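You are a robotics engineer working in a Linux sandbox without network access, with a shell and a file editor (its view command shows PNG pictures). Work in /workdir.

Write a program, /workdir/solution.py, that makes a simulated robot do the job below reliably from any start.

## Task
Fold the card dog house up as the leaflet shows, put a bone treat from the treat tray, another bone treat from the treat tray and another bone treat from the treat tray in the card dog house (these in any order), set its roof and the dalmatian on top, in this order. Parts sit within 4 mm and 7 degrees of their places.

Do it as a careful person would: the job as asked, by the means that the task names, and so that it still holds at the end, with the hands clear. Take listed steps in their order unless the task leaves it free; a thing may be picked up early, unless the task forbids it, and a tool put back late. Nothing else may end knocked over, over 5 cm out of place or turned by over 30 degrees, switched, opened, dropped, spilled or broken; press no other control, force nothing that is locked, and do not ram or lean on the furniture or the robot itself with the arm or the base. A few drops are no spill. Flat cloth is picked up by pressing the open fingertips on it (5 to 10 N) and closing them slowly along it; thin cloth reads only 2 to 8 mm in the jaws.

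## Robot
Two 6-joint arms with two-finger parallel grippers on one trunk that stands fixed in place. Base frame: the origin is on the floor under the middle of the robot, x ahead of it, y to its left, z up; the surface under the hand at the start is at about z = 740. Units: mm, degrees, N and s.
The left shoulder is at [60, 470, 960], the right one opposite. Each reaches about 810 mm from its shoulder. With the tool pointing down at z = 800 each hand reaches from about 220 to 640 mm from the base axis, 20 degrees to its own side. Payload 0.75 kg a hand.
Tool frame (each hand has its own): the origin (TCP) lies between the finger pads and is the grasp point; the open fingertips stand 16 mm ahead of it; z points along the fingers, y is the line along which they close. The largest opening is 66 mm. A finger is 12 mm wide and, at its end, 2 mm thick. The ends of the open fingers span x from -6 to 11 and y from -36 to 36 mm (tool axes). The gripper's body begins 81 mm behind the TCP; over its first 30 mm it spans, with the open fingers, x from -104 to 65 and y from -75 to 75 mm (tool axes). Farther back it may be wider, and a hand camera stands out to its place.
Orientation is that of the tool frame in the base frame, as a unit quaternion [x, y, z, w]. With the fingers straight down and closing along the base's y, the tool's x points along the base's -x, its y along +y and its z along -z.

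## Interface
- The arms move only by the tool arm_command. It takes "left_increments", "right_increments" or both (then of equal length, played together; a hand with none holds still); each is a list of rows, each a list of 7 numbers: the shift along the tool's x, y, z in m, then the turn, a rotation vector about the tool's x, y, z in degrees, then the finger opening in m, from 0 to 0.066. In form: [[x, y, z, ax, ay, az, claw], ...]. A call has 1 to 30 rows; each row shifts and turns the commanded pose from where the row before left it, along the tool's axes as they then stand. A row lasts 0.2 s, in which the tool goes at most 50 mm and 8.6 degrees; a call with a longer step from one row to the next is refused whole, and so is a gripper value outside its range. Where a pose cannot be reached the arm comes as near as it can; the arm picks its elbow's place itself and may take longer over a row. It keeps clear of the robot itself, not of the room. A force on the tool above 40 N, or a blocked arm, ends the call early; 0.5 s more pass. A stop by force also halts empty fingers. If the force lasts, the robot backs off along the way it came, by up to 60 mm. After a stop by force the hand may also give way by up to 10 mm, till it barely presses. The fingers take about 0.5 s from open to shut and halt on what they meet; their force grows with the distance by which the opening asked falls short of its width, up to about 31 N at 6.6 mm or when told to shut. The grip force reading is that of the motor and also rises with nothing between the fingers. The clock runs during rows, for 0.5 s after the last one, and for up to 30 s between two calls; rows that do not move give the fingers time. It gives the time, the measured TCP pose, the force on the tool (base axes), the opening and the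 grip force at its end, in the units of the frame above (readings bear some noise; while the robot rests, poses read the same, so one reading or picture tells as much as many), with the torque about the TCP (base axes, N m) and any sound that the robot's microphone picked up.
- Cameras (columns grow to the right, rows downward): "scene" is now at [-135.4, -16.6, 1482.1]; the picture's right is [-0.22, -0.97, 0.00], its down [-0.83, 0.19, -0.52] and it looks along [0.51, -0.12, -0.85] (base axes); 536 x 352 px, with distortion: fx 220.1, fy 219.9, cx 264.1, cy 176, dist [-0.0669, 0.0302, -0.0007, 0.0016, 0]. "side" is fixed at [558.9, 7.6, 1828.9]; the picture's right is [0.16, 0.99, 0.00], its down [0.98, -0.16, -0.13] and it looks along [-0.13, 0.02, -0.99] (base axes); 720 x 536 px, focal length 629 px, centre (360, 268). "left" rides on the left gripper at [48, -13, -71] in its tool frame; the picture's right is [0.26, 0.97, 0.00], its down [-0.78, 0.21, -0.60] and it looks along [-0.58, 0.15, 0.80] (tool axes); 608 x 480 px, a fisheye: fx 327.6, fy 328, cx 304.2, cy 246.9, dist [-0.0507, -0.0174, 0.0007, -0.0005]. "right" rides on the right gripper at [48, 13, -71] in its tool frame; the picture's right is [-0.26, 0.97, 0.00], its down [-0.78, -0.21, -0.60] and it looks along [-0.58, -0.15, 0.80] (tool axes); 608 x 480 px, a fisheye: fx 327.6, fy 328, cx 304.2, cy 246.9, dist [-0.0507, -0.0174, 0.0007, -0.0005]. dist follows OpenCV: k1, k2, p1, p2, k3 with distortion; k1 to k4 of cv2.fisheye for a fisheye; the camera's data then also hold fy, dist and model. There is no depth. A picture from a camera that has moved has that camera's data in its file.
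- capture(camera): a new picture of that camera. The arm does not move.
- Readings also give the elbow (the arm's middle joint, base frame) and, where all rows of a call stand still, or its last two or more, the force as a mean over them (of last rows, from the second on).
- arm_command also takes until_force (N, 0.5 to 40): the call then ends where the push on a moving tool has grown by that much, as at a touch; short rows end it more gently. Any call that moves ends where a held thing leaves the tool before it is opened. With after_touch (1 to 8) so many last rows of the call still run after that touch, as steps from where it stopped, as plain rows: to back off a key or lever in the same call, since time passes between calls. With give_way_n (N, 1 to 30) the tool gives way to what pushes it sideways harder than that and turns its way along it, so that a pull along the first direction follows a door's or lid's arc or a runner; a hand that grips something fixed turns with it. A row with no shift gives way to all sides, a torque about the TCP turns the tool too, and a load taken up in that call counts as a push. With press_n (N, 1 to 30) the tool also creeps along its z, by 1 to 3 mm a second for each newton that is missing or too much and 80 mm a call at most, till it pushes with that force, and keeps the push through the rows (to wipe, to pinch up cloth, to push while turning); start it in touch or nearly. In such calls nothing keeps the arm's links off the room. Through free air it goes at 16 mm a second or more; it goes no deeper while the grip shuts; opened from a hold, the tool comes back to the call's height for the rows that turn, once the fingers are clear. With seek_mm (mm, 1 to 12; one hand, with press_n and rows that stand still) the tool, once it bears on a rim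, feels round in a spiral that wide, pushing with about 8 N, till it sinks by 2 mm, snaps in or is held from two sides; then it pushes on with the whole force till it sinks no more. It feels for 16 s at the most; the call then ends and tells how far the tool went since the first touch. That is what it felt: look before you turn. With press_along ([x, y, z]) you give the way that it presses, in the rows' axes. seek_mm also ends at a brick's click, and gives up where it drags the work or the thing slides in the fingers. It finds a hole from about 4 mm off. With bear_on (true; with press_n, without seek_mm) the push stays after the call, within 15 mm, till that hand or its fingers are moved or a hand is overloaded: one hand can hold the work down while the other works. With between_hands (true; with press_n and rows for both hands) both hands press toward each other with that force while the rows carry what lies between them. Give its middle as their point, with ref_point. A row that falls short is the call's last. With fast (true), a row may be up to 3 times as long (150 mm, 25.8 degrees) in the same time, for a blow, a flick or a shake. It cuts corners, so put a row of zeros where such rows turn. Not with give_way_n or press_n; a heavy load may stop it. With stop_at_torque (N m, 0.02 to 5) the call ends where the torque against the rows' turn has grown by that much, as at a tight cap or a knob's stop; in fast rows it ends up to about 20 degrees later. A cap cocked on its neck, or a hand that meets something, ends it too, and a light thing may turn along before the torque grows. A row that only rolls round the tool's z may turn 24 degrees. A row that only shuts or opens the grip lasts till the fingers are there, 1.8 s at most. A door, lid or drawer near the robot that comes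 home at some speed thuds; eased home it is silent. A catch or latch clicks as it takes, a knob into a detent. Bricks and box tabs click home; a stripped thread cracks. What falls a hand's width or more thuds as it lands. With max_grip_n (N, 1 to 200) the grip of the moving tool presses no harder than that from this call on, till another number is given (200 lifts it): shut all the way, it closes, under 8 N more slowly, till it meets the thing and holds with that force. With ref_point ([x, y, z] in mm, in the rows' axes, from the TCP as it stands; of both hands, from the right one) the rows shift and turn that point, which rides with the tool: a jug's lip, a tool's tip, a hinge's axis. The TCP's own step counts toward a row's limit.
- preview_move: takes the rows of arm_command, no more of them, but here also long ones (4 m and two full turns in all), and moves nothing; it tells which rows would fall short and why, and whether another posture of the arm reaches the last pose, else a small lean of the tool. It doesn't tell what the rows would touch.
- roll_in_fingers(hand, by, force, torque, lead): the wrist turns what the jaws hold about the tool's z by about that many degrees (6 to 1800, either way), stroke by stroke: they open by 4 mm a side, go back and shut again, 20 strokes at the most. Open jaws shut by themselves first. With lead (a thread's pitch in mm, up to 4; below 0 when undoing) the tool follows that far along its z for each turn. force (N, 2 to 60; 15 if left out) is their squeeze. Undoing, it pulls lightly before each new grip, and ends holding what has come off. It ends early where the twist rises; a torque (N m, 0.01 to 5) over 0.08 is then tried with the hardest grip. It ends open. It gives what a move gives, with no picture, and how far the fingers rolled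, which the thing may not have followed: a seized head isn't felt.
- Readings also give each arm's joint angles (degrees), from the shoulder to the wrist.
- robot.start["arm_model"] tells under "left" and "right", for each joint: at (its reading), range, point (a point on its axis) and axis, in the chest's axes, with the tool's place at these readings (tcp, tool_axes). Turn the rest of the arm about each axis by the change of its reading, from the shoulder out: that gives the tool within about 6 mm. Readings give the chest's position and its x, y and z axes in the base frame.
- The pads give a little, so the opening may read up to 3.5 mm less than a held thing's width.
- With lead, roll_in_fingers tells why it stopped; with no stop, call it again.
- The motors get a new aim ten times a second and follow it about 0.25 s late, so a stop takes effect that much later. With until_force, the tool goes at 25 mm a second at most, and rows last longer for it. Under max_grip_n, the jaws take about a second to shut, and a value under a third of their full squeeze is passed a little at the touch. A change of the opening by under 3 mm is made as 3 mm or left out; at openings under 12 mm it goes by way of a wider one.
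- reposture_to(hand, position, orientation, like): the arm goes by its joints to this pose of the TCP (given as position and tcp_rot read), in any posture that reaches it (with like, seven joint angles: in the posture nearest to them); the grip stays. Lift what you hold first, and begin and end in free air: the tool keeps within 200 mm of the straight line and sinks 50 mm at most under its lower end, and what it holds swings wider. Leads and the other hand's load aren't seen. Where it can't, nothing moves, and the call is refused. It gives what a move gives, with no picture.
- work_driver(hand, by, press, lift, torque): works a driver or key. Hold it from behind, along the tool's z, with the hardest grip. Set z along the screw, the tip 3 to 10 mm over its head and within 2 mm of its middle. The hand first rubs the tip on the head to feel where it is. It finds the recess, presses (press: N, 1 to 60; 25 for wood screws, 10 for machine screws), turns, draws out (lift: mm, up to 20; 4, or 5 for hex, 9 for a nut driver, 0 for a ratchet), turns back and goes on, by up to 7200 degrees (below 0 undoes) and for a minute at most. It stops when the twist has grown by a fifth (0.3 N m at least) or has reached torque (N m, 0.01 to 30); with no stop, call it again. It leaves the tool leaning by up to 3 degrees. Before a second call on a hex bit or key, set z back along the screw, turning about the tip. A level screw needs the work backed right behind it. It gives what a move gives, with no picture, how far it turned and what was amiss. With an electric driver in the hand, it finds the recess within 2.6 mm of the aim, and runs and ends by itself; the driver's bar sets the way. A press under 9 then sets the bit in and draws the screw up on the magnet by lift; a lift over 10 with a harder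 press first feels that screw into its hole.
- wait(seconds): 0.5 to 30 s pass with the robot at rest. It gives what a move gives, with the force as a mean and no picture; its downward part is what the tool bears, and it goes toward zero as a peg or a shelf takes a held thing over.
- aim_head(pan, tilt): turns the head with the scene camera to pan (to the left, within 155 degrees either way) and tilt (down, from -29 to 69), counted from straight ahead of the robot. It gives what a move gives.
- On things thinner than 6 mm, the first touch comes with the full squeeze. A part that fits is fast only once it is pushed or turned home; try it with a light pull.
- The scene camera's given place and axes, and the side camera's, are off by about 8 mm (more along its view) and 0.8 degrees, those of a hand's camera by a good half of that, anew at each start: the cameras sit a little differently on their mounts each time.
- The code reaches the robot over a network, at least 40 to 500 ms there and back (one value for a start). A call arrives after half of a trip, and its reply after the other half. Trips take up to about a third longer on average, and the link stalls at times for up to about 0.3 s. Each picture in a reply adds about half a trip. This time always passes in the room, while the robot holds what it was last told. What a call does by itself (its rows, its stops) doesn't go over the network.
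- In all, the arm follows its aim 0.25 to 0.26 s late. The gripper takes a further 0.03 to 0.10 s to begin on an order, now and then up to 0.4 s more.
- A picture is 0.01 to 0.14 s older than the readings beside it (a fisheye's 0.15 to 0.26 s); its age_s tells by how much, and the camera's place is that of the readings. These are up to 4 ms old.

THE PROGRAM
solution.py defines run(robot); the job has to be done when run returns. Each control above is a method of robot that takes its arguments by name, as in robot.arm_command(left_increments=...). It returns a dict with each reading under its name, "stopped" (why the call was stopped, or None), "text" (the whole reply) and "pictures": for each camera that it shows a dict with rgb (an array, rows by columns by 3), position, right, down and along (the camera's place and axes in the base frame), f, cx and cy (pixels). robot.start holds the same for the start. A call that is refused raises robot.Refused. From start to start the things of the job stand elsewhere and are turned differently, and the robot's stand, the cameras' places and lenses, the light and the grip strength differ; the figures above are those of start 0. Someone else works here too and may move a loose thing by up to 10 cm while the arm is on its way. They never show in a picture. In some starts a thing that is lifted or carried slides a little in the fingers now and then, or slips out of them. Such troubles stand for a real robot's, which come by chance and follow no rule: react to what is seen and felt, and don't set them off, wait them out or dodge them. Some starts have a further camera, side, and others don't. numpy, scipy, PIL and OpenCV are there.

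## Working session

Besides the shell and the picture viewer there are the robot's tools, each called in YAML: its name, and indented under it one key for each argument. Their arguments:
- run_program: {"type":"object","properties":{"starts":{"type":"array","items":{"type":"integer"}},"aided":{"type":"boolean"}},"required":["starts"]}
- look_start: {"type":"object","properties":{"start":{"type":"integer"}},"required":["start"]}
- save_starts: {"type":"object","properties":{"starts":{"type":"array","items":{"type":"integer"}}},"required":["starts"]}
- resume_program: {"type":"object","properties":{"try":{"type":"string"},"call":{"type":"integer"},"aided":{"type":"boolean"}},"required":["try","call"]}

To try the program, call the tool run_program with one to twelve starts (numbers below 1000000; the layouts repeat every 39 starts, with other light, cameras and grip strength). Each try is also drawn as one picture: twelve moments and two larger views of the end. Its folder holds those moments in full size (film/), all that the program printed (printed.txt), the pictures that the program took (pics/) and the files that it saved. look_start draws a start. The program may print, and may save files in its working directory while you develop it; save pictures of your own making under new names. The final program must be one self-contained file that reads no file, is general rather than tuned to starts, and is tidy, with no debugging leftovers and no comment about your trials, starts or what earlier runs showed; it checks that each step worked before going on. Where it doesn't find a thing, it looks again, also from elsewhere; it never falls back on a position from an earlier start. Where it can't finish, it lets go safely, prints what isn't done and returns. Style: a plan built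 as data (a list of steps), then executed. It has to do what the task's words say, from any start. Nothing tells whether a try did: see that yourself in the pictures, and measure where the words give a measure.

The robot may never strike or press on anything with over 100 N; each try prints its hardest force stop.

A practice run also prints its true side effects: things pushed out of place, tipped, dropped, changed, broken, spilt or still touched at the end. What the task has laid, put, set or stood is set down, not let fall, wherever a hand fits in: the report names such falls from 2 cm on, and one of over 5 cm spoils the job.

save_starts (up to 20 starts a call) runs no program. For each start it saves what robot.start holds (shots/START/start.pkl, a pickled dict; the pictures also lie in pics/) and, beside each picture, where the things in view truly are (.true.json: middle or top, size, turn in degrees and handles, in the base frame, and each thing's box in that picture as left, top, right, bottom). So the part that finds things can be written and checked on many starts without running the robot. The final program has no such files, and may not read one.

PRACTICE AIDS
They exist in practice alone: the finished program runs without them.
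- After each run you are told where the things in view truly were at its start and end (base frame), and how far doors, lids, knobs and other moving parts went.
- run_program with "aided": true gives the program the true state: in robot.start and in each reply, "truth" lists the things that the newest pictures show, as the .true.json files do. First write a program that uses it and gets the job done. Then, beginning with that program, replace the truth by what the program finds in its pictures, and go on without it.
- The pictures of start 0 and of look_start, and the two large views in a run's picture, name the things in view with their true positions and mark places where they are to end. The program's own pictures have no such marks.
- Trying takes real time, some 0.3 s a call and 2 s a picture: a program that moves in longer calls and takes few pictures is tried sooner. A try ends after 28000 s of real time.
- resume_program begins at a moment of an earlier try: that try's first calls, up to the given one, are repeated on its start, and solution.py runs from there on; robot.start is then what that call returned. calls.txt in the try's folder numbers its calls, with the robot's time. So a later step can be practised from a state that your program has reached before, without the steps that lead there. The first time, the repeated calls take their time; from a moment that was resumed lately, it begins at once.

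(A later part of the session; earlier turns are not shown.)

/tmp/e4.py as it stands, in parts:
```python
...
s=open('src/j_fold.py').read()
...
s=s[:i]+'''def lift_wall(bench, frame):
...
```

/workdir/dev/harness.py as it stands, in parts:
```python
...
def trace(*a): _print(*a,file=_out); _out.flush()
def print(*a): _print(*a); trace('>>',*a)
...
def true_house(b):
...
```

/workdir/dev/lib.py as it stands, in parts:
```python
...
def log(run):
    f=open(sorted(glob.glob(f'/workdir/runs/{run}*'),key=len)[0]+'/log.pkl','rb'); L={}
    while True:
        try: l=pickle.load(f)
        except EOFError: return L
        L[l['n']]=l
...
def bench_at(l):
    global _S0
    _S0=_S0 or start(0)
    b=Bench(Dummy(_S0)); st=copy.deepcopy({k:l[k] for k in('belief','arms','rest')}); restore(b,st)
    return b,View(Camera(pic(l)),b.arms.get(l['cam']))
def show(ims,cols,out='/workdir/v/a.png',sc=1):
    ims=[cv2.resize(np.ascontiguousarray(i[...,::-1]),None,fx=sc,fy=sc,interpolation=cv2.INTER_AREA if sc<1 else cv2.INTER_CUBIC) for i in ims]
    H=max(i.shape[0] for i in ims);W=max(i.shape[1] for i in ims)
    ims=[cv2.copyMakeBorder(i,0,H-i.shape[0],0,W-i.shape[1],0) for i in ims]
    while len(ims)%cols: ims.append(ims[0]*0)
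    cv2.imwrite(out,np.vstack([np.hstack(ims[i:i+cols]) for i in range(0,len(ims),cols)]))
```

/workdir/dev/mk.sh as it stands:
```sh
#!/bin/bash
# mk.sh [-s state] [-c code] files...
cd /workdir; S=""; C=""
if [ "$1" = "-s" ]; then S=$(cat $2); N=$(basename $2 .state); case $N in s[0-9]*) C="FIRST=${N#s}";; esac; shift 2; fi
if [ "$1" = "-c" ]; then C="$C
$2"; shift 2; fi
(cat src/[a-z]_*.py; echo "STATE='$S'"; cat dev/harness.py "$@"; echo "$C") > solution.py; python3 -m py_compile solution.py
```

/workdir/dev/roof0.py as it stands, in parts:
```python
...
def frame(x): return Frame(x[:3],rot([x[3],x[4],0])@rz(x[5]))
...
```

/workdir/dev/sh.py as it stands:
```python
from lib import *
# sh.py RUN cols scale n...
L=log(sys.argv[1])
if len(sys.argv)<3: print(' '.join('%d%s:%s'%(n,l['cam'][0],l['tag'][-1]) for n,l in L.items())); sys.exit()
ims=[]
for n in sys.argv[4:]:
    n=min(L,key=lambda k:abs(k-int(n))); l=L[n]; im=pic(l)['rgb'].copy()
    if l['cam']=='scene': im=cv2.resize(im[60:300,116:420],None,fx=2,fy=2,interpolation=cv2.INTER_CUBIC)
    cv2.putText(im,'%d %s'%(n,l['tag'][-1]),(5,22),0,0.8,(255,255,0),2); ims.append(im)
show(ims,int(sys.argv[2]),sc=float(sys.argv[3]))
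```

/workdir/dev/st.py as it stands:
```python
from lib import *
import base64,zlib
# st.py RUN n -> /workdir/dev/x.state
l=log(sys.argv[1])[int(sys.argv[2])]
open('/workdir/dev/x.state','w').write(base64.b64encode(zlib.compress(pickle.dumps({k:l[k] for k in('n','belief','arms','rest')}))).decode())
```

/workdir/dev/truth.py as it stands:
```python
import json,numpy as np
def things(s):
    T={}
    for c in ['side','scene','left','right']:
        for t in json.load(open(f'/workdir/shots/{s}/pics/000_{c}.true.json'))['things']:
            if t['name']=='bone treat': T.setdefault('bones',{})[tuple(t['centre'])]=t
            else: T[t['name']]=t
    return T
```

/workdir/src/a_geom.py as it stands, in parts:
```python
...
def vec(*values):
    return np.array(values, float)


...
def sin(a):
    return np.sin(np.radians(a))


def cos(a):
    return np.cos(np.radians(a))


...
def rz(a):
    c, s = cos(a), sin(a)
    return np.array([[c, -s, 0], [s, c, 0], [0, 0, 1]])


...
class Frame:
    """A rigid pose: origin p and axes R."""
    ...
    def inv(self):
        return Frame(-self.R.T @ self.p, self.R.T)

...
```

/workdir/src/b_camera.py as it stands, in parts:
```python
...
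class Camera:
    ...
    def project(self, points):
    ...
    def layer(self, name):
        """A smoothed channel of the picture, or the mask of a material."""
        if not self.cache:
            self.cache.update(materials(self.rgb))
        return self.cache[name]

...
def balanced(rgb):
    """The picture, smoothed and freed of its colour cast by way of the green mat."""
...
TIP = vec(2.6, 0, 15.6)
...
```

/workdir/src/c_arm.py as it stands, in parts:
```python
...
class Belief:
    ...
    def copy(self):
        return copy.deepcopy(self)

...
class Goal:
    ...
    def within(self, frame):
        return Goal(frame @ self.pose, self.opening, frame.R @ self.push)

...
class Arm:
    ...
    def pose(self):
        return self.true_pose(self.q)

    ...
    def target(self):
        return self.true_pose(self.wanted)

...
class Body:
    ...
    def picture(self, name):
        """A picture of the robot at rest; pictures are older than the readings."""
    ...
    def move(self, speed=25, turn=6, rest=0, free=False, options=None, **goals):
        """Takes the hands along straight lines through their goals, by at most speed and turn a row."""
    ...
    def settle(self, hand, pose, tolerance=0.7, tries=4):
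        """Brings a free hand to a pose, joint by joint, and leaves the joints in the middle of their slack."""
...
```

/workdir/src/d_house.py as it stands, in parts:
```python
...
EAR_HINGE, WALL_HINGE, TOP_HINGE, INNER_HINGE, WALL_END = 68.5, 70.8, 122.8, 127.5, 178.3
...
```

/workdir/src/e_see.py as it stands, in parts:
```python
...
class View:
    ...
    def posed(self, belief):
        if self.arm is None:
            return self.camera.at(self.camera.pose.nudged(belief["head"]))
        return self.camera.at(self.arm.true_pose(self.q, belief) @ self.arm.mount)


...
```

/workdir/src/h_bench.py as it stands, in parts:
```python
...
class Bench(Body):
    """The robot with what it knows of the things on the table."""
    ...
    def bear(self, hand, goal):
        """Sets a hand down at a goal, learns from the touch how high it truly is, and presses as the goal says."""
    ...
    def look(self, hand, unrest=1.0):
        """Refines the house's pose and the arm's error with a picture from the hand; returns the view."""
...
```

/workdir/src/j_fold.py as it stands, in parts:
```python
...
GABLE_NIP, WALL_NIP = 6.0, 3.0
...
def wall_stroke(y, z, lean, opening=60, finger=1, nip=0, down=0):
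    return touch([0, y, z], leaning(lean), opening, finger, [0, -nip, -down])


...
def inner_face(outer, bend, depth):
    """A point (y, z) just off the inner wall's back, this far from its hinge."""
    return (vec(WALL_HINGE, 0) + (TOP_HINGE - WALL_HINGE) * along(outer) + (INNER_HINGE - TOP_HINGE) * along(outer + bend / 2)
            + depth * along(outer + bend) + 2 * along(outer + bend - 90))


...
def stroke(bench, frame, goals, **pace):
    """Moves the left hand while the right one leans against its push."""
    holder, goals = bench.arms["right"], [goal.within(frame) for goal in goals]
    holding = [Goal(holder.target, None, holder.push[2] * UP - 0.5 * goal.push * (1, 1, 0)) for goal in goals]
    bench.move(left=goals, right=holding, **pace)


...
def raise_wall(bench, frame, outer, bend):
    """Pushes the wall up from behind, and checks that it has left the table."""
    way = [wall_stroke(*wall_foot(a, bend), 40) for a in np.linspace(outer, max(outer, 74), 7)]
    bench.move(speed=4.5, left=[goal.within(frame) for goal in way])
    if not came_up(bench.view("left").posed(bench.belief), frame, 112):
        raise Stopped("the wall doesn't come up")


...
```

```bash
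cd /workdir; sed -n '/MARK s5/,$p' runs/049_start72/trace.txt | cut -c1-150 | head -40; echo; sed -n '/MARK s11/,$p' runs/049_start74/trace.txt | cut -c1-150 | head -70; echo; sed -n '1,/MARK s3/p' runs/049_start71/trace.txt | cut -c1-150; grep -h inside runs/049_start73/trace.txt
```

```text
MARK s5 289
 #292 survey [406.  -22.3 -88.5] q0.98 room 206 edge 238 
  #301 pinch r 0.8
  #315 bear l corr [-0.   0.   0.5] F [-2.  4.  2.] push -1.0
>> Trying to raise one wall and lock it over its ears: the wall doesn't come up
 #327 survey [402.8 -21.3 -88.5] q0.98 room 207 edge 238 
 #328 survey [403.4 -21.1 -88.6] q0.98 room 101 edge 238 
  #331 measure ('outer', -1) 14.6 [0. 0. 3.] 
  #331 measure ('outer', -1) 18.0 [0. 0. 3.] 
 #334 survey [402.2 -21.6 -88.1] q0.99 room 206 edge 238 
  #344 pinch r 0.8
  #358 bear l corr [-0.   0.   0.3] F [-3.  4.  8.] push -1.0
>> Trying to raise one wall and lock it over its ears: the wall doesn't come up
 #370 survey [398.6 -22.2 -87.7] q0.99 room 202 edge 238 
 #371 survey [399.  -22.2 -87.9] q0.98 room 202 edge 238 
  #374 measure ('outer', -1) 17.8 [0. 0. 3.] 
  #374 measure ('outer', -1) 18.0 [0. 0. 3.] 
 #377 survey [398.4 -22.5 -87.5] q0.99 room 202 edge 238 
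  #386 pinch r 0.8
  #400 bear l corr [-0.  0.  0.] F [-2.  3.  2.] push -1.0
>> Trying to raise one wall and lock it over its ears: the wall doesn't come up
 #412 survey [395.6 -18.7 -86.7] q0.98 room 207 edge 238 
 #413 survey [395.8 -18.6 -86.7] q0.98 room 207 edge 238 
  #416 measure ('outer', -1) 17.9 [0. 6. 3.] 
  #416 measure ('outer', -1) 18.0 [0. 0. 3.] 
 #419 survey [395.1 -18.9 -86.3] q0.99 room 206 edge 238 
  #431 pinch r 0.8
  #444 bear l corr [-0.   0.   0.2] F [-4.  5.  5.] push -1.0
>> Trying to raise one wall and lock it over its ears: the wall doesn't come up
 #456 survey [392.8 -17.5 -85.5] q0.99 room 209 edge 234 
 #457 survey [392.8 -17.6 -85.4] q0.99 room 207 edge 234 
  #460 measure ('outer', -1) 16.8 [0. 6. 3.] 
  #460 measure ('outer', -1) 18.1 [0. 0. 3.] 
 #463 survey [392.7 -17.7 -85.4] q0.99 room 208 edge 234 
  #473 pinch r 0.8
  #486 bear l corr [-0.   0.   0.4] F [-5.  6.  8.] push -1.0
>> Trying to raise one wall and lock it over its ears: the wall doesn't come up
STEP 5 raise one wall and lock it over its ears False calls 495 clock 973.2 real 373
>> Not done: raise one wall and lock it over its ears; raise the other wall and lock it over its ears; set the house between the hands and find its do
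MARK end 497

MARK s11 489
  #495 spot r roof True q0.92 rel [  3.6 190.7  68.7] [ 4.4 -4.3 95.4]
  #499 spot r roof True q0.87 rel [  4.1 190.8  69.2] [ 4.3 -3.9 95.5]
  #502 spot r roof True q0.88 rel [  4.2 191.1  69.2] [ 4.4 -3.8 95.4]
  #507 took right 2.5
  #516 spot r roof True q0.89 rel [  1.   -0.7 163.4] [   0.4   -0.3 -179.7]
  #517 spot l roof True q0.85 rel [  2.    3.2 161.9] [ -0.1   0.5 179.8]
  #520 spot r roof True q0.89 rel [ -0.2  -0.4 129.5] [  -0.1   -0.5 -179.9]
  #521 spot l roof True q0.80 rel [ -0.5  -0.4 129. ] [  0.2   0.5 179.9]
  #528 spot l roof True q0.85 rel [  0.4  -0.3 105.5] [   0.2   -0.2 -180. ]
  #532 spot r roof True q0.88 rel [ -1.4   0.3 103.1] [ -0.2   0.5 179.3]
  #533 look l q0.58 
  #533 spot l roof True q0.85 rel [ -2.7  -6.2 102.7] [ -0.    0.6 178.6]
  #539 spot r roof True q0.92 rel [ -2.7  -6.8 103.5] [  0.   -0.  178.8]
  #543 spot r roof True q0.88 rel [ -2.7  -6.7 103.6] [ -0.1   0.2 178.8]
  #546 spot r roof True q0.90 rel [ -2.6  -6.9 103.4] [ -0.2   0.4 178.8]
  #550 took right 2.5
>> Trying to set the roof on: the house is not where it was
 #559 survey [364.8  -8.3 180. ] q0.95 room 141 edge 210 
  #567 spot r roof True q0.89 rel [  1.6  -0.3 165.9] [  -0.2    0.2 -179.7]
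  #568 spot l roof True q0.85 rel [  2.    1.4 164.5] [  0.5   0.  180. ]
  #571 spot r roof True q0.89 rel [  0.7  -1.5 128.2] [  -0.7   -0.5 -179.9]
  #572 spot l roof True q0.71 rel [  0.5  -1.7 127.7] [  -0.7   -0.5 -180. ]
  #579 look l q0.56 
  #579 spot l roof True q0.85 rel [  0.2  -6.8 104.4] [ -0.4   0.5 179.1]
  #586 look l q0.62 
  #586 spot l roof True q0.85 rel [ -1.1  -0.3 109.2] [  0.5   1.1 179.5]
  #590 spot r roof True q0.88 rel [ -2.3   0.5 107.1] [ -0.1   7.6 179. ]
  #591 look l q0.53 
  #591 spot l roof True q0.85 rel [ -2.8  -2.6 106.6] [  0.2   7.6 178.6]
  #597 spot r roof True q0.91 rel [ -2.7  -2.6 107.1] [  0.3   7.2 178.6]
  #601 spot r roof True q0.88 rel [ -2.7  -2.6 107.3] [  0.1   7.4 178.6]
  #604 spot r roof True q0.90 rel [ -2.6  -2.6 107.2] [  0.    7.5 178.6]
  #608 took right 2.5
>> Trying to set the roof on: the house is not where it was
 #617 survey [363.  -10.3 180.5] q0.95 room 139 edge 210 
  #625 spot r roof True q0.89 rel [  1.1  -1.9 166.9] [  -0.9    0.1 -179.8]
  #626 spot l roof True q0.85 rel [  2.   -0.6 165.8] [  1.    0.1 179.9]
  #629 spot r roof True q0.89 rel [  2.1  -2.6 129. ] [  -0.3   -0.  -179.7]
  #630 spot l roof True q0.79 rel [  2.1  -2.1 128.7] [  -0.2   -0.  -179.6]
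  #637 look l q0.55 
  #637 spot l roof True q0.85 rel [ -1.3  -6.7 106.4] [  0.3   0.3 179. ]
  #645 spot l roof True q0.85 rel [ -1.2   8.1 108.4] [  -1.2   -1.1 -177.9]
  #653 spot l roof True q0.85 rel [ -0.6  -0.9 109.4] [   0.    -1.  -179.9]
  #657 spot r roof True q0.88 rel [  0.7  -0.7 106.9] [   0.     6.2 -178.2]
  #658 look l q0.61 
  #658 spot l roof True q0.85 rel [ -1.3   3.7 106.7] [  -0.2    5.8 -178.1]
  #664 spot r roof True q0.91 rel [ -1.7   3.1 107.6] [  -0.1    6.8 -178.1]
  #668 spot r roof True q0.88 rel [ -1.1   3.3 107.3] [4.3 0.2 1.7]
  #671 spot r roof True q0.88 rel [ -1.    3.3 107.3] [4.4 0.1 1.7]
  #676 took right 2.5
  #680 look l q0.48 
  #685 spot r roof True q0.89 rel [  0.   -1.7 167.3] [   0.5   -0.5 -179.9]
  #686 spot l roof True q0.85 rel [  4.7 -16.3 167. ] [   0.5   -0.5 -178.4]
  #689 spot r roof True q0.89 rel [  1.1   1.2 124.4] [   0.     0.2 -179.9]
  #690 spot l roof True q0.76 rel [  1.    1.6 124.3] [   0.     0.2 -180. ]
  #697 spot l roof True q0.85 rel [ -1.1   6.2 105.1] [  0.    0.3 176.1]
  #705 spot l roof True q0.84 rel [ -3.1  -7.2 107.6] [  0.5   0.7 178.3]
  #711 spot l roof True q0.81 rel [ -4.5   1.5 110. ] [  -0.4   -1.  -176.1]
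  #719 spot l roof True q0.85 rel [ -1.2  -0.9 107.3] [  -0.6   -0.2 -179.7]
  #723 spot r roof True q0.87 rel [ -3.7  -0.3 106.6] [   0.1    6.3 -179.7]
  #724 look l q0.71 
  #724 spot l roof True q0.85 rel [ -1.1  -8.9 106. ] [  0.2  -5.4 176.9]
  #730 spot r roof True q0.91 rel [ -2.1 -10.1 107.7] [ -0.3  -6.5 176.9]
  #734 spot r roof True q0.89 rel [ -2.  -10.  106.9] [ 4.3 -0.2 -3.1]
  #737 spot r roof True q0.87 rel [ -1.9  -9.9 106.8] [ 4.3 -0.3 -3.1]
  #745 took right 2.5
  #749 look l q0.54 
  #754 spot r roof True q0.89 rel [  0.4  -1.4 166.5] [   0.2   -0.6 -179.7]
  #755 spot l roof True q0.85 rel [-10.4  11.6 165.9] [ -0.1   0.7 171. ]

MARK s0 0
 #8 survey [478.2  -2.1  68.6] q0.98 room 187 edge 282 
STEP 0 find the flat house True calls 8 clock None real 13
MARK s1 8
 #9 survey [477.9  -1.7  68.6] q0.98 room 186 edge 282 
  way (110, 84, (6, 4)) [477.9  -1.7  68.6] [408.  -8.  10.]
 #22 survey [418.6 -21.4  11.1] q0.87 room 167 edge 286 
  way (130, 84, (6, 4)) [418.6 -21.4  11.1] [400.  -8.  10.]
 #34 survey [400.9  -6.7   9. ] q0.87 room 182 edge 286 
  #44 bear r corr [ 0.   0.  -1.1] F [ 2. -0. 15.] push -13.0
  #56 bear l corr [ 0.  -0.  -1.3] F [-2.  3.  5.] push -2.0
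  #60 measure ('gable', 1) 12.4 [4.] 
  #71 bear l corr [ 0. -0. -1.] F [-4.  5.  4.] push -2.0
  #82 measure ('gable', 1) 4.2 [93.] 
  #82 measure ('gable', 1) 6.5 [90.] 
STEP 1 raise the first gable True calls 84 clock 152.2 real 176
MARK s2 84
 #87 survey [399.1 -13.2   7.9] q0.90 room 177 edge 286 
  way ('right', 1, -1, 20) [399.1 -13.2   7.9] [388.  -8. 190.]
  #92 pinch r 0.8
 #100 survey [ 386.9   -6.3 -171. ] q0.78 room 185 edge 286 
  #111 bear r corr [-0.  -0.1  3.4] F [-1. -2. 22.] push -13.0
  #114 look l q0.47 
  #117 look l q0.43 
  #122 bear l corr [ 0.  -0.  -0.7] F [-4.  7.  8.] push -2.0
  #133 measure ('gable', -1) -4.6 [81.] 
  #133 measure ('gable', -1) -5.5 [96.] 
  #133 measure ('gable', -1) 1.9 [7.5] 
  #133 measure ('gable', -1) 2.1 [7.5] 
>> Trying to raise the second gable: the fold can't be made out
 #140 survey [ 350.8  -40.3 -177.2] q0.87 room 158 edge 286 
 #141 survey [ 350.6  -39.8 -177.6] q0.87 room 158 edge 286 
  way ('right', 1, -1, 0) [ 350.6  -39.8 -177.6] [ 400.   -8. -170.]
  #147 pinch r 0.8
 #154 survey [ 400.    -9.  -169.7] q0.82 room 179 edge 286 
  #157 measure ('gable', -1) 15.5 [7.5] 
  #157 measure ('gable', -1) 15.9 [9.] 
 #160 survey [ 398.8   -8.8 -169.6] q0.83 room 180 edge 286 
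  #169 bear r corr [ 0.  0. -0.] F [ 1. -2. 22.] push -13.0
  #179 bear l corr [ 0.  -0.  -0.5] F [-5.  7. 11.] push -2.0
  #190 measure ('gable', -1) 4.2 [93.] 
  #190 measure ('gable', -1) 7.0 [91.5] 
STEP 2 raise the second gable True calls 192 clock 387.0 real 230
MARK s3 192
  #387 inside 0.00 [0. 4. 5.] []
  #416 inside 0.96 [-32.   4.   5.] []
  #419 inside 0.96 [-32.   4.   5.] []
  #446 inside 2.07 [32.  4.  5.] []
  #449 inside 2.06 [32.  4.  5.] []
  #475 inside 3.08 [0. 4. 5.] []
```

```bash
cd /workdir/dev; python3 sh.py 049_start74 | tr ' ' '\n' | awk -F'[a-z]' '$1>505 && $1<600' | tr '\n' ' '; python3 sh.py 049_start74 3 0.7 511 521 528 533 579 591; cp ../v/a.png ../v/b.png; python3 sh.py 049_start72 | tr ' ' '\n' | awk -F'[a-z]' '$1>289 && $1<335' | tr '\n' ' '; python3 sh.py 049_start72 3 0.7 292 295 305 308 319 331;  awk -F'[# ]' '$2>=301 && $2<=320' ../runs/049_start72/forces.txt | cut -c1-190
```

```text
511l:look 516r:lower_roof 517l:look 520r:lower_roof 521l:look 528l:look 532r:put_roof 533l:look 536s:overview 539r:find_roof 543r:fetch_roof 546r:fetch_roof 554l:look 559s:survey 563l:look 567r:lower_roof 568l:look 571r:lower_roof 572l:look 579l:look 586l:look 590r:put_roof 591l:look 594s:overview 597r:find_roof 292s:survey 295r:look 298r:look 305l:look 308l:look 319l:raise_wall 327s:survey 328s:survey 331l:inspect 334s:survey #301 hold_gable/pinch l F[ 1. -0. -0.] |1| p[ 252.  394. 1004.] q[ 20. -30. 128.   2.  80.  18.] w65.7 r F[-1. -1.  3.] |4| p[345. -65. 806.] q[ 47.  31. 102.  39.  32. 104.] w0.8
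#302 fold_wall/hold_gable l F[ 1. -1.  1.] |1| p[ 252.  394. 1004.] q[ 20. -30. 128.   2.  80.  18.] w65.7 r F[ 1.  3. 16.] |16| p[343. -65. 806.] q[ 47.  31. 102.  38.  33. 104.] w0.8
#303 approach/travel l F[-4.  4.  1.] |5| p[402. 108. 906.] q[45. 28. 81.  5. 65. 43.] w59.8 r F[ 1.  2. 16.] |17| p[343. -65. 806.] q[ 47.  31. 102.  38.  33. 104.] w0.8
#304 picture/wait l F[-3.  4.  0.] |4| p[403. 108. 906.] q[45. 28. 81.  5. 65. 43.] w59.8 r F[ 1.  3. 18.] |19| p[344. -65. 806.] q[ 47.  31. 102.  38.  33. 104.] w0.8
#306 lift_wall/approach l F[-1.  1.  1.] |2| p[401. 109. 785.] q[45. 38. 88.  6. 48. 42.] w59.8 r F[-0.  2. 17.] |17| p[344. -65. 806.] q[ 47.  31. 102.  38.  33. 104.] w0.8
#307 picture/wait l F[-0.  1.  1.] |2| p[401. 109. 784.] q[45. 38. 88.  6. 48. 43.] w59.8 r F[ 1.  1. 18.] |18| p[344. -65. 806.] q[ 47.  31. 102.  38.  33. 104.] w0.8
#309 lift_wall/approach l F[ 5. -4. -3.] |7| p[400. 125. 769.] q[44. 38. 92.  6. 44. 41.] w59.8 r F[ 0.  2. 18.] |18| p[344. -65. 806.] q[ 47.  31. 102.  38.  33. 104.] w0.8
#310 approach/settle l F[ 3. -3. -1.] |5| p[397. 126. 766.] q[44. 38. 92.  6. 43. 41.] w59.8 r F[ 0.  2. 17.] |17| p[344. -65. 806.] q[ 47.  31. 102.  38.  33. 104.] w0.8
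#311 approach/settle l F[-4.  3.  2.] |6| p[398. 126. 768.] q[44. 38. 92.  6. 44. 41.] w59.8 r F[-0.  2. 17.] |17| p[344. -65. 806.] q[ 47.  31. 102.  38.  33. 104.] w0.8
#312 approach/settle l F[-1.  0.  2.] |2| p[398. 124. 768.] q[44. 38. 92.  6. 44. 41.] w59.8 r F[ 1.  2. 17.] |17| p[344. -65. 806.] q[ 47.  31. 102.  38.  33. 104.] w0.8
#313 approach/settle l F[-2.  2.  1.] |3| p[399. 126. 767.] q[44. 38. 92.  6. 44. 41.] w59.8 r F[ 0.  3. 16.] |16| p[344. -65. 806.] q[ 47.  31. 102.  38.  33. 104.] w0.8
#314 _bear/bear l F[-6.  7.  8.] |13| p[397. 127. 760.] q[44. 39. 92.  6. 44. 41.] w60.3 r F[ 1.  3. 17.] |17| p[344. -65. 806.] q[ 47.  31. 102.  38.  33. 104.] w0.8
#315 _bear/bear l F[-2.  4.  2.] |5| p[398. 124. 760.] q[44. 39. 91.  6. 44. 42.] w59.8 r F[-0.  2. 17.] |17| p[344. -65. 806.] q[ 47.  31. 102.  38.  33. 104.] w0.8
#316 lift_wall/stroke l F[ 1. -1.  1.] |2| p[404. 116. 802.] q[ 35.  32. 108.  67.  32. -19.] w59.8 r F[ 2.  5. 16.] |17| p[343. -66. 806.] q[ 47.  31. 102.  38.  33. 104.] w0.8
#317 fold_wall/raise_wall l F[-4.  4.  2.] |6| p[403.  38. 850.] q[42. 32. 95. 55. 33.  2.] w59.8 r F[ 3.  4. 16.] |16| p[343. -66. 806.] q[ 47.  31. 102.  38.  32. 104.] w0.8
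#318 picture/wait l F[-4.  2.  1.] |5| p[403.  38. 850.] q[42. 32. 95. 55. 33.  2.] w59.8 r F[ 2.  4. 15.] |16| p[343. -66. 806.] q[ 47.  31. 102.  38.  32. 104.] w0.8
#320 draw_back/let_go l F[-3.  2.  2.] |4| p[403.  37. 851.] q[42. 32. 95. 56. 33.  2.] w65.7 r F[ 2.  4. 15.] |16| p[343. -66. 806.] q[ 47.  31. 102.  38.  32. 104.] w0.8
```

View /workdir/v/b.png

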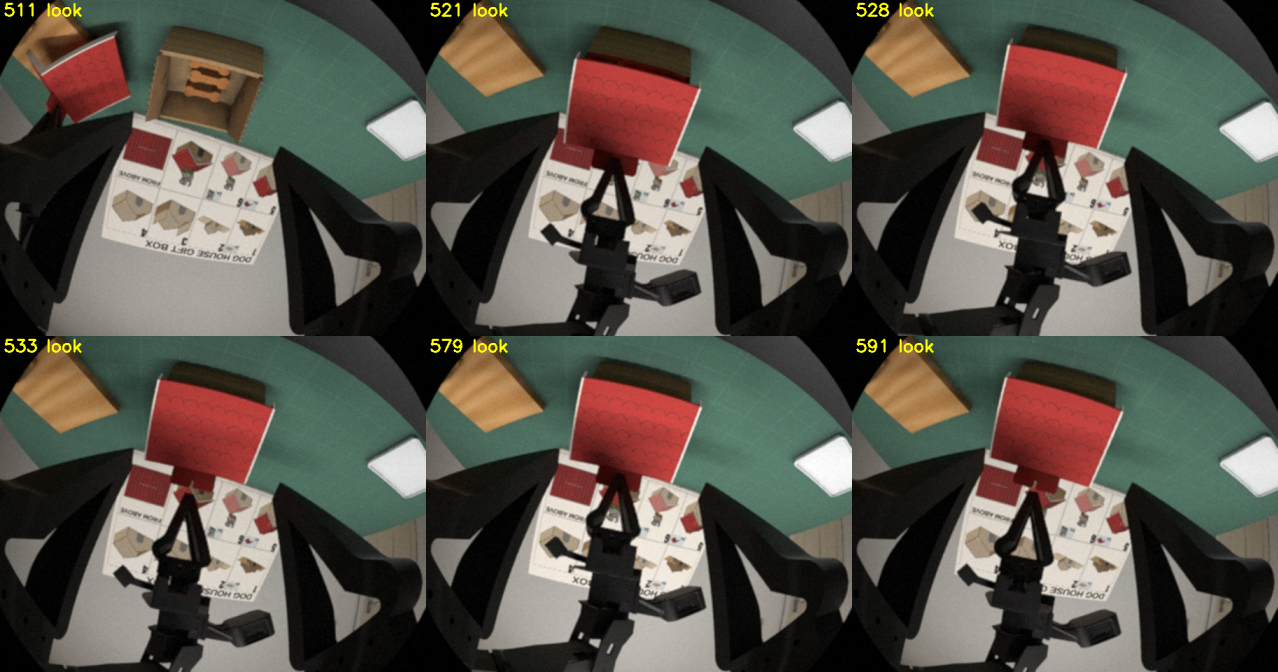

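View /workdir/v/a.png

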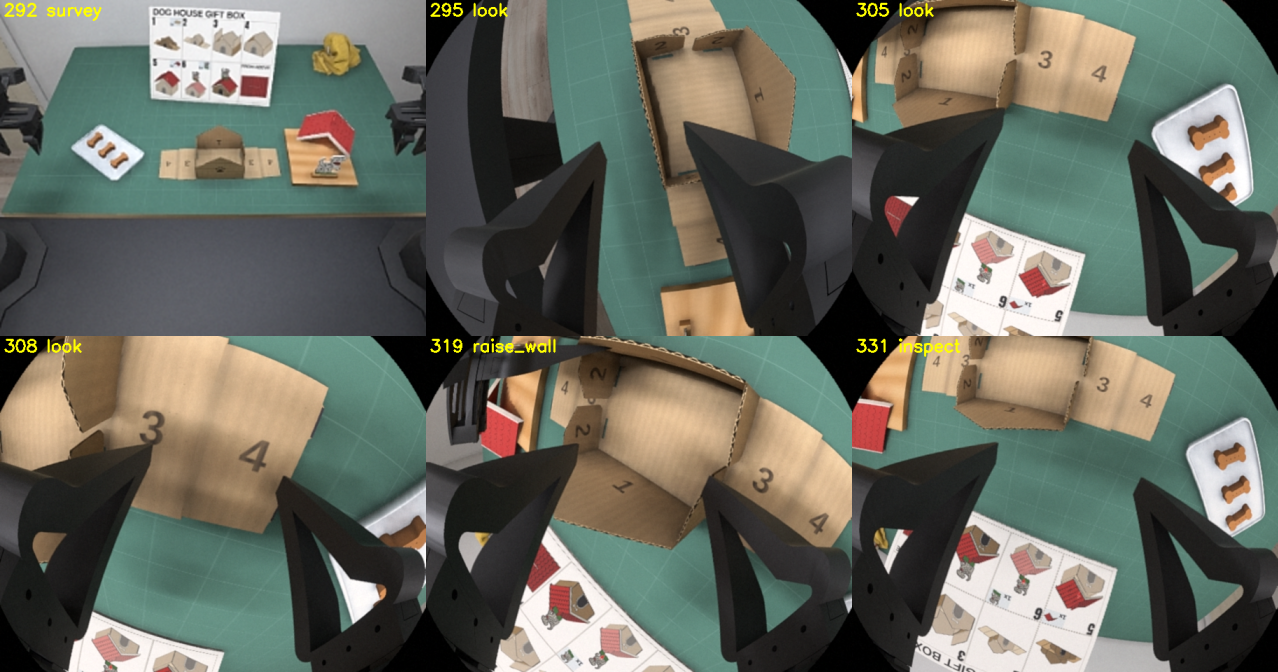

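```bash
cd /workdir/dev; python3 st.py 049_start72 308
cat > x.py <<'E'
def show_wall(b,tag,frame):
    b.picture('left'); T={t['name'][15:]:t['now'] for t in b.robot.now if 'now' in t and 'wall' in t['name'] and abs(t['now'])>1}
    a=b.arms['left']; tip=TIP+vec(0,a.width/2,0)
    trace('#%d'%b.robot.n,tag,T,'tip',frame.inv()(a.pose(tip)),'target',frame.inv()(a.target(tip)),'F',a.force.round(),true_house(b))
def run(robot):
    bench=b=Bench(robot); b.look('left'); frame=b.house.pose@Frame(R=rz(90))
    near=wall_stroke(WALL_END + 3.5, 6, 5)
    b.move(free=True,left=near.within(frame)); b.settle('left',near.within(frame).pose,0.8)
    show_wall(b,'near',frame)
    b.bear("left", wall_stroke(WALL_END + 2.5, -1, 5, down=1).within(frame))
    show_wall(b,'bear',frame)
    length = WALL_END - INNER_HINGE
    stroke(b,frame,[wall_stroke(WALL_END, -1, 5, nip=WALL_NIP, down=1)] * 2,speed=5)
    show_wall(b,'nip',frame)
    stroke(b,frame,[wall_stroke(WALL_END - 0.5, z, 5, nip=WALL_NIP) for z in (0, 1, 2)],speed=5)
    show_wall(b,'z2',frame)
    way = [wall_stroke(INNER_HINGE + (length - 0.8) * cos(a), length * sin(a), np.interp(a, [0, 40], [5, 25]),
                        nip=WALL_NIP * np.interp(a, [15, 40], [1, 0.2])) for a in np.linspace(4, 40, 8)]
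    for g in way[:3]:
        stroke(b,frame,[g],speed=5); show_wall(b,'up',frame)
E
cd ..; dev/mk.sh -s dev/x.state dev/x.py
cd dev; cat > t2.py <<'E'
from lib import *
L=log('049_start74')
ims=[]
for n in (511,528,533):
    b,v=bench_at(L[n]); c=v.posed(b.belief); s=balanced(c.rgb)
    print(n,[s[y,x].round().tolist() for x,y in ((290,45),(330,50),(360,60),(300,25),(380,40))])
    im=c.rgb.copy(); im=np.clip(im*2.0,0,255).astype(np.uint8)
    m=np.dstack([c.layer('card'),c.layer('mat'),c.layer('roof')])*255
    ims+=[im[:200,170:450],m[:200,170:450].astype(np.uint8)]
show(ims,2,sc=1.6)
E
python3 t2.py
```

```text
511 [[41.0, 39.0, 27.0], [61.0, 81.0, 71.0], [62.0, 83.0, 73.0], [63.0, 88.0, 77.0], [69.0, 98.0, 84.0]]
528 [[25.0, 25.0, 17.0], [34.0, 48.0, 41.0], [30.0, 41.0, 35.0], [66.0, 94.0, 82.0], [76.0, 106.0, 93.0]]
533 [[26.0, 26.0, 19.0], [55.0, 73.0, 66.0], [49.0, 65.0, 56.0], [64.0, 90.0, 78.0], [71.0, 100.0, 85.0]]
```

View /workdir/v/a.png

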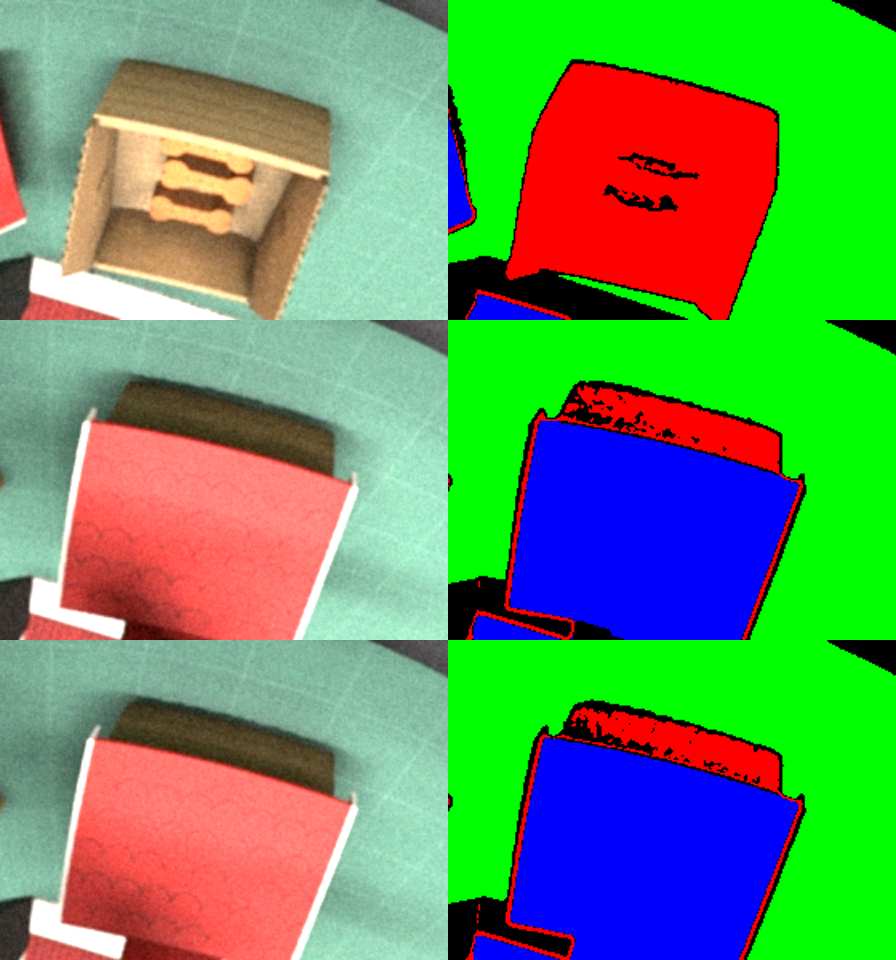

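resume_program:
  try: "049_start72"
  call: 308
  aided: true

```text
start 72: the program ran to its end; ended at 671 s after 27 calls; force stops 0; side effects: kennel back is still touched; kennel right inner is still touched; picture: runs/050_start72/film.png
truly, at the start (base frame, mm): card dog house middle [468.0, -48.0, 741.0], turned -80.0 degrees; bone treat middle [407.0, 277.0, 753.0], turned -44.0 degrees; card dog house inside top [472.0, -47.0, 742.0], turned -80.0 degrees; bone treat middle [448.0, 323.0, 753.0], turned -37.0 degrees; bone treat middle [489.0, 370.0, 753.0], turned -30.0 degrees; red dog house roof middle [507.0, -370.0, 792.0], turned -116.0 degrees; stamped dalmatian middle [346.0, -326.0, 804.0], turned -92.0 degrees; card dog house front gable middle [371.0, -64.0, 741.0], turned to -0.0 degrees (shut 90.0, open 0.0); card dog house right front ear middle [404.0, -153.0, 741.0], turned to 0.0 degrees (shut 90.0, open 0.0); card dog house right outer wall middle [484.0, -143.0, 741.0], turned to 0.0 degrees (shut 90.0, open 0.0); card dog house left inner wall middle [442.0, 103.0, 741.0], turned to -0.0 degrees (shut 90.0, open 0.0); card dog house left front ear middle [373.0, 30.0, 741.0], turned to -0.0 degrees (shut 90.0, open 0.0); card dog house right wall top middle [489.0, -171.0, 741.0], turned to -0.0 degrees (shut 90.0, open 0.0); card dog house left wall top middle [447.0, 76.0, 741.0], turned to -0.0 degrees (shut 90.0, open 0.0); card dog house right inner wall middle [493.0, -199.0, 741.0], turned to -0.0 degrees (shut 90.0, open 0.0); treat tray middle [448.0, 323.0, 746.0], turned -37.0 degrees
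truly, at the end (base frame, mm): card dog house middle [401.0, -25.0, 741.0], turned 92.0 degrees; bone treat middle [407.0, 277.0, 753.0], turned -44.0 degrees; card dog house inside top [397.0, -25.0, 742.0], turned 92.0 degrees; bone treat middle [448.0, 323.0, 753.0], turned -37.0 degrees; bone treat middle [489.0, 370.0, 753.0], turned -30.0 degrees; red dog house roof middle [507.0, -370.0, 792.0], turned -116.0 degrees; stamped dalmatian middle [346.0, -326.0, 804.0], turned -92.0 degrees; card dog house right inner wall middle [397.0, 128.0, 747.0], turned to 6.5 degrees (shut 90.0, open 0.0); card dog house right wall top middle [398.0, 101.0, 741.0], turned to 6.3 degrees (shut 90.0, open 0.0); card dog house back gable middle [345.0, -26.0, 783.0], turned to 90.2 degrees (shut 90.0, open 0.0); card dog house left back ear middle [372.0, -94.0, 765.0], turned to 90.3 degrees (shut 90.0, open 0.0); card dog house right outer wall middle [398.0, 72.0, 741.0], turned to -0.0 degrees (shut 90.0, open 0.0); card dog house right front ear middle [432.0, 44.0, 766.0], turned to 91.9 degrees (shut 90.0, open 0.0); card dog house right back ear middle [368.0, 45.0, 765.0], turned to 84.9 degrees (shut 90.0, open 0.0); card dog house left front ear middle [436.0, -95.0, 766.0], turned to 82.6 degrees (shut 90.0, open 0.0); card dog house left outer wall middle [404.0, -122.0, 741.0], turned to 0.7 degrees (shut 90.0, open 0.0)
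truly, parts that move: card dog house front gable turns from 90 (shut) to 0 (open) degrees: -0 at the start, -0 to 151 on the way, 88.4 at the end; card dog house right front ear turns from 90 (shut) to 0 (open) degrees: 0 at the start, -24 to 154.3 on the way, 91.9 at the end; card dog house right outer wall turns from 90 (shut) to 0 (open) degrees: 0 at the start, -0.2 to 3.3 on the way, -0 at the end; card dog house left inner wall turns from 90 (shut) to 0 (open) degrees: -0 at the start, -0.1 to -0 on the way, -0 at the end; card dog house left front ear turns from 90 (shut) to 0 (open) degrees: -0 at the start, -24 to 139.2 on the way, 82.6 at the end; card dog house right wall top turns from 90 (shut) to 0 (open) degrees: -0 at the start, -0 to 6.3 on the way, 6.3 at the end; card dog house left wall top turns from 90 (shut) to 0 (open) degrees: -0 at the start, -0 to 2.6 on the way, 0.9 at the end; card dog house right inner wall turns from 90 (shut) to 0 (open) degrees: -0 at the start, -0 to 6.5 on the way, 6.5 at the end
```

```bash
cd /workdir/dev; cat ../runs/050_start72/trace.txt; cat > t3.py <<'E'
from lib import *
L=log(sys.argv[1]); ims=[]
for n,l in L.items():
    b,v=bench_at(l); c=v.posed(b.belief); a=b.arms['left']
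    uv=c.project(a.pose(TIP+vec(0,30,0))).astype(int)
    im=cv2.resize(c.rgb[uv[1]-45:uv[1]+45,uv[0]-55:uv[0]+45],None,fx=3.4,fy=3.4,interpolation=cv2.INTER_CUBIC)
    cv2.putText(im,str(n),(5,22),0,0.8,(255,255,0),2); ims.append(im)
show(ims,4)
E
python3 t3.py 050_start72
```

```text
#316 near {} tip [  0.3 182.4   6.2] target [ -0.1 181.8   6.1] F [-3.  2.  1.] err [-0.7  3.  -0.2] e-- 84/85 e++ 80/83
  #318 bear l corr [-0.   0.   0.7] F [-3.  3.  2.] push -1.0
#320 bear {} tip [  0.7 180.6  -0.4] target [ -0.1 180.7  -1.1] F [-4.  3.  2.] err [-0.7  3.  -0.2] e-- 84/85 e++ 80/83
#323 nip {} tip [ -0.  177.5  -0.7] target [ -0.  178.8  -1.1] F [-4. 10.  4.] err [-0.7  3.  -0.2] e-- 84/85 e++ 80/83
#326 z2 {} tip [  0.5 177.2   0.5] target [ -0.  178.3   1.9] F [ 2.  6. -3.] err [-0.7  3.  -0.2] e-- 84/85 e++ 80/83
#329 up {'right outer wall': 1.7} tip [  0.7 177.1   2.4] target [ -0.1 177.8   3.4] F [ 5.  3. -3.] err [-0.7  3.  -0.2] e-- 84/85 e++ 80/83 o- 0/2
#332 up {'right wall top': 1.1, 'right outer wall': 2.8} tip [  0.8 177.    6.1] target [ -0.1 177.3   7.9] F [ 6.  1. -4.] err [-0.7  3.  -0.2] e-- 84/85 e++ 80/83 o- 0/3
#335 up {'right inner wall': 6.5, 'right wall top': 6.3} tip [  1.  175.6  10.7] target [ -0.  176.4  12.4] F [ 6.  3. -2.] err [-0.7  4.  -0.2] e-- 84/85 e++ 80/83 t- -0/6 i- -0/6
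```

View /workdir/v/a.png

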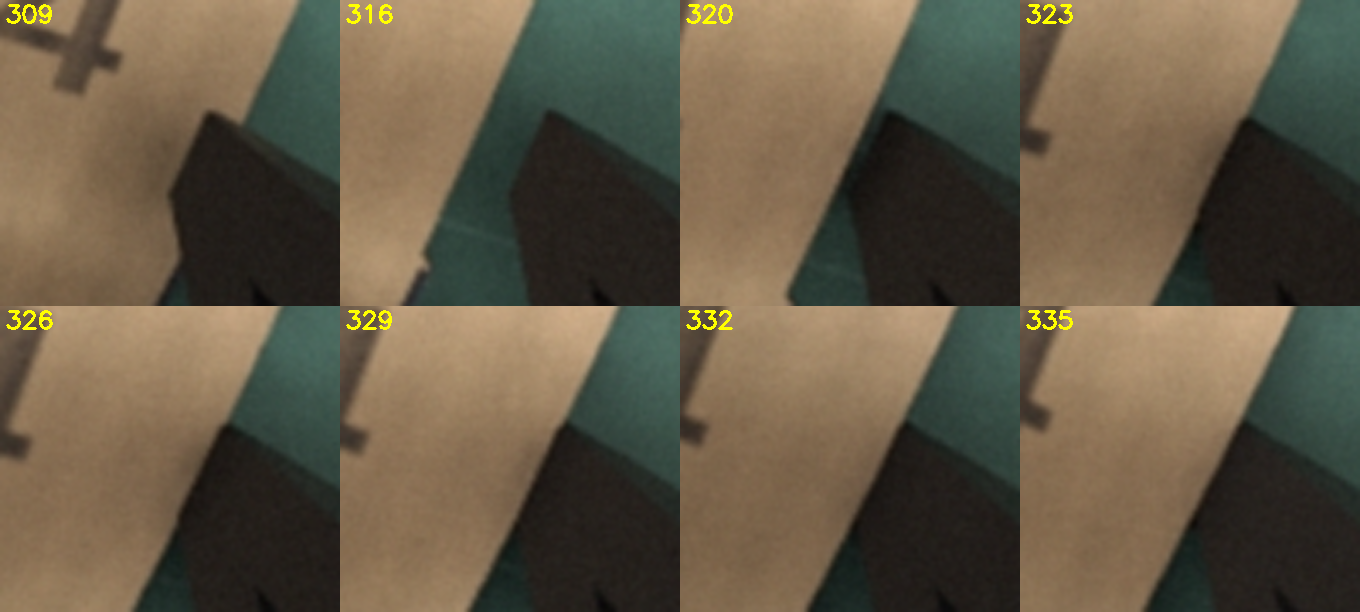

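```bash
cd /workdir/dev; cat > x.py <<'E'
def show_wall(b,tag,frame):
    b.picture('left'); T={t['name'][15:]:t['now'] for t in b.robot.now if 'now' in t and 'wall' in t['name'] and abs(t['now'])>1}
    a=b.arms['left']; tip=TIP+vec(0,a.width/2,0)
    trace('#%d'%b.robot.n,tag,T,'tip',frame.inv()(a.pose(tip)),'target',frame.inv()(a.target(tip)),'F',a.force.round(),true_house(b))
def run(robot):
    bench=b=Bench(robot); b.look('left'); frame=b.house.pose@Frame(R=rz(90))
    near=wall_stroke(WALL_END + 3.5, 6, 5)
    b.move(free=True,left=near.within(frame)); b.settle('left',near.within(frame).pose,0.8)
    b.bear("left", wall_stroke(WALL_END + 2.5, -1, 5, down=1).within(frame))
    length = WALL_END - INNER_HINGE; nip=NIP
    way = [wall_stroke(WALL_END, -1, 5, nip=nip, down=1)] * 2
    way += [wall_stroke(WALL_END - 0.5, z, 5, nip=nip) for z in (0, 1, 2)]
    way += [wall_stroke(INNER_HINGE + (length - 0.8) * cos(a), length * sin(a), np.interp(a, [0, 40], [5, 25]),
                        nip=np.interp(a, [15, 40], [nip, 0.6])) for a in ANG]
    way += [wall_stroke(*inner_face(0, bend, depth), lean) for bend, depth, lean in ((44, 45, 32), (48, 36, 38))]
    stroke(bench, frame, way, speed=5)
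    show_wall(b,'lifted',frame)
    raise_wall(b,frame,0,48)
    show_wall(b,'raised',frame)
E
cd ..; dev/mk.sh -s dev/x.state -c 'NIP=4.5;ANG=(*np.arange(3.5,16,1.5),*np.linspace(19,40,6))' dev/x.py
```

```text
(no output)
```

resume_program:
  try: "049_start72"
  call: 308
  aided: true

```text
start 72: the program ran to its end; ended at 666 s after 13 calls; force stops 0; side effects: kennel back is still touched; kennel right inner is still touched; picture: runs/051_start72/film.png
truly, at the start (base frame, mm): card dog house middle [468.0, -48.0, 741.0], turned -80.0 degrees; bone treat middle [407.0, 277.0, 753.0], turned -44.0 degrees; card dog house inside top [472.0, -47.0, 742.0], turned -80.0 degrees; bone treat middle [448.0, 323.0, 753.0], turned -37.0 degrees; bone treat middle [489.0, 370.0, 753.0], turned -30.0 degrees; red dog house roof middle [507.0, -370.0, 792.0], turned -116.0 degrees; stamped dalmatian middle [346.0, -326.0, 804.0], turned -92.0 degrees; card dog house front gable middle [371.0, -64.0, 741.0], turned to -0.0 degrees (shut 90.0, open 0.0); card dog house right front ear middle [404.0, -153.0, 741.0], turned to 0.0 degrees (shut 90.0, open 0.0); card dog house right outer wall middle [484.0, -143.0, 741.0], turned to 0.0 degrees (shut 90.0, open 0.0); card dog house left inner wall middle [442.0, 103.0, 741.0], turned to -0.0 degrees (shut 90.0, open 0.0); card dog house left front ear middle [373.0, 30.0, 741.0], turned to -0.0 degrees (shut 90.0, open 0.0); card dog house right wall top middle [489.0, -171.0, 741.0], turned to -0.0 degrees (shut 90.0, open 0.0); card dog house left wall top middle [447.0, 76.0, 741.0], turned to -0.0 degrees (shut 90.0, open 0.0); card dog house right inner wall middle [493.0, -199.0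, 741.0], turned to -0.0 degrees (shut 90.0, open 0.0); treat tray middle [448.0, 323.0, 746.0], turned -37.0 degrees
truly, at the end (base frame, mm): card dog house middle [401.0, -25.0, 741.0], turned 92.0 degrees; bone treat middle [407.0, 277.0, 753.0], turned -44.0 degrees; card dog house inside top [397.0, -25.0, 742.0], turned 92.0 degrees; bone treat middle [448.0, 323.0, 753.0], turned -37.0 degrees; bone treat middle [489.0, 370.0, 753.0], turned -30.0 degrees; red dog house roof middle [507.0, -370.0, 792.0], turned -116.0 degrees; stamped dalmatian middle [346.0, -326.0, 804.0], turned -92.0 degrees; card dog house right inner wall middle [399.0, 52.0, 823.0], turned to 4.1 degrees (shut 90.0, open 0.0); card dog house back gable middle [345.0, -26.0, 783.0], turned to 89.7 degrees (shut 90.0, open 0.0); card dog house right wall top middle [399.0, 53.0, 795.0], turned to 4.8 degrees (shut 90.0, open 0.0); card dog house left back ear middle [372.0, -94.0, 766.0], turned to 90.3 degrees (shut 90.0, open 0.0); card dog house right outer wall middle [399.0, 49.0, 767.0], turned to 82.7 degrees (shut 90.0, open 0.0); card dog house right front ear middle [431.0, 44.0, 766.0], turned to 91.9 degrees (shut 90.0, open 0.0); card dog house right back ear middle [367.0, 43.0, 766.0], turned to 89.1 degrees (shut 90.0, open 0.0); card dog house left front ear middle [436.0, -95.0, 766.0], turned to 82.6 degrees (shut 90.0, open 0.0); card dog house left outer wall middle [404.0, -122.0, 741.0], turned to 0.7 degrees (shut 90.0, open 0.0)
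truly, parts that move: card dog house front gable turns from 90 (shut) to 0 (open) degrees: -0 at the start, -0 to -0 on the way, -0 at the end; card dog house right front ear turns from 90 (shut) to 0 (open) degrees: 0 at the start, 0 to 91.9 on the way, 91.9 at the end; card dog house right outer wall turns from 90 (shut) to 0 (open) degrees: 0 at the start, 0 to 82.7 on the way, 82.7 at the end; card dog house left inner wall turns from 90 (shut) to 0 (open) degrees: -0 at the start, -0 to -0 on the way, -0 at the end; card dog house left front ear turns from 90 (shut) to 0 (open) degrees: -0 at the start, -0 to 82.6 on the way, 82.6 at the end; card dog house right wall top turns from 90 (shut) to 0 (open) degrees: -0 at the start, -0 to 10.6 on the way, 4.8 at the end; card dog house left wall top turns from 90 (shut) to 0 (open) degrees: -0 at the start, -0 to -0 on the way, -0 at the end; card dog house right inner wall turns from 90 (shut) to 0 (open) degrees: -0 at the start, -0 to 10 on the way, 4.1 at the end
```

```bash
cd /workdir; cat runs/051_start72/trace.txt
```

```text
  #314 bear l corr [-0.   0.   0.9] F [-4.  5.  5.] push -1.0
#317 lifted {'right inner wall': 9.5, 'right wall top': 10.2, 'right outer wall': 12.7} tip [ -0.8 154.9  24.4] target [ -0.2 152.7  27. ] F [0. 1. 1.] err [-0.7  4.  -0.2] e-- 84/85 e++ 80/83 o- 0/13 t- 0/10 i- -0/10
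#321 raised {'right inner wall': 4.1, 'right wall top': 4.8, 'right outer wall': 82.7} tip [ 0.2 77.7 72.5] target [-0.  74.5 74.4] F [-4.  5.  1.] err [-0.7  4.  -0.2] e-- 84/89 e++ 80/83 o- 0/83 t- 0/5 i- -0/4
```

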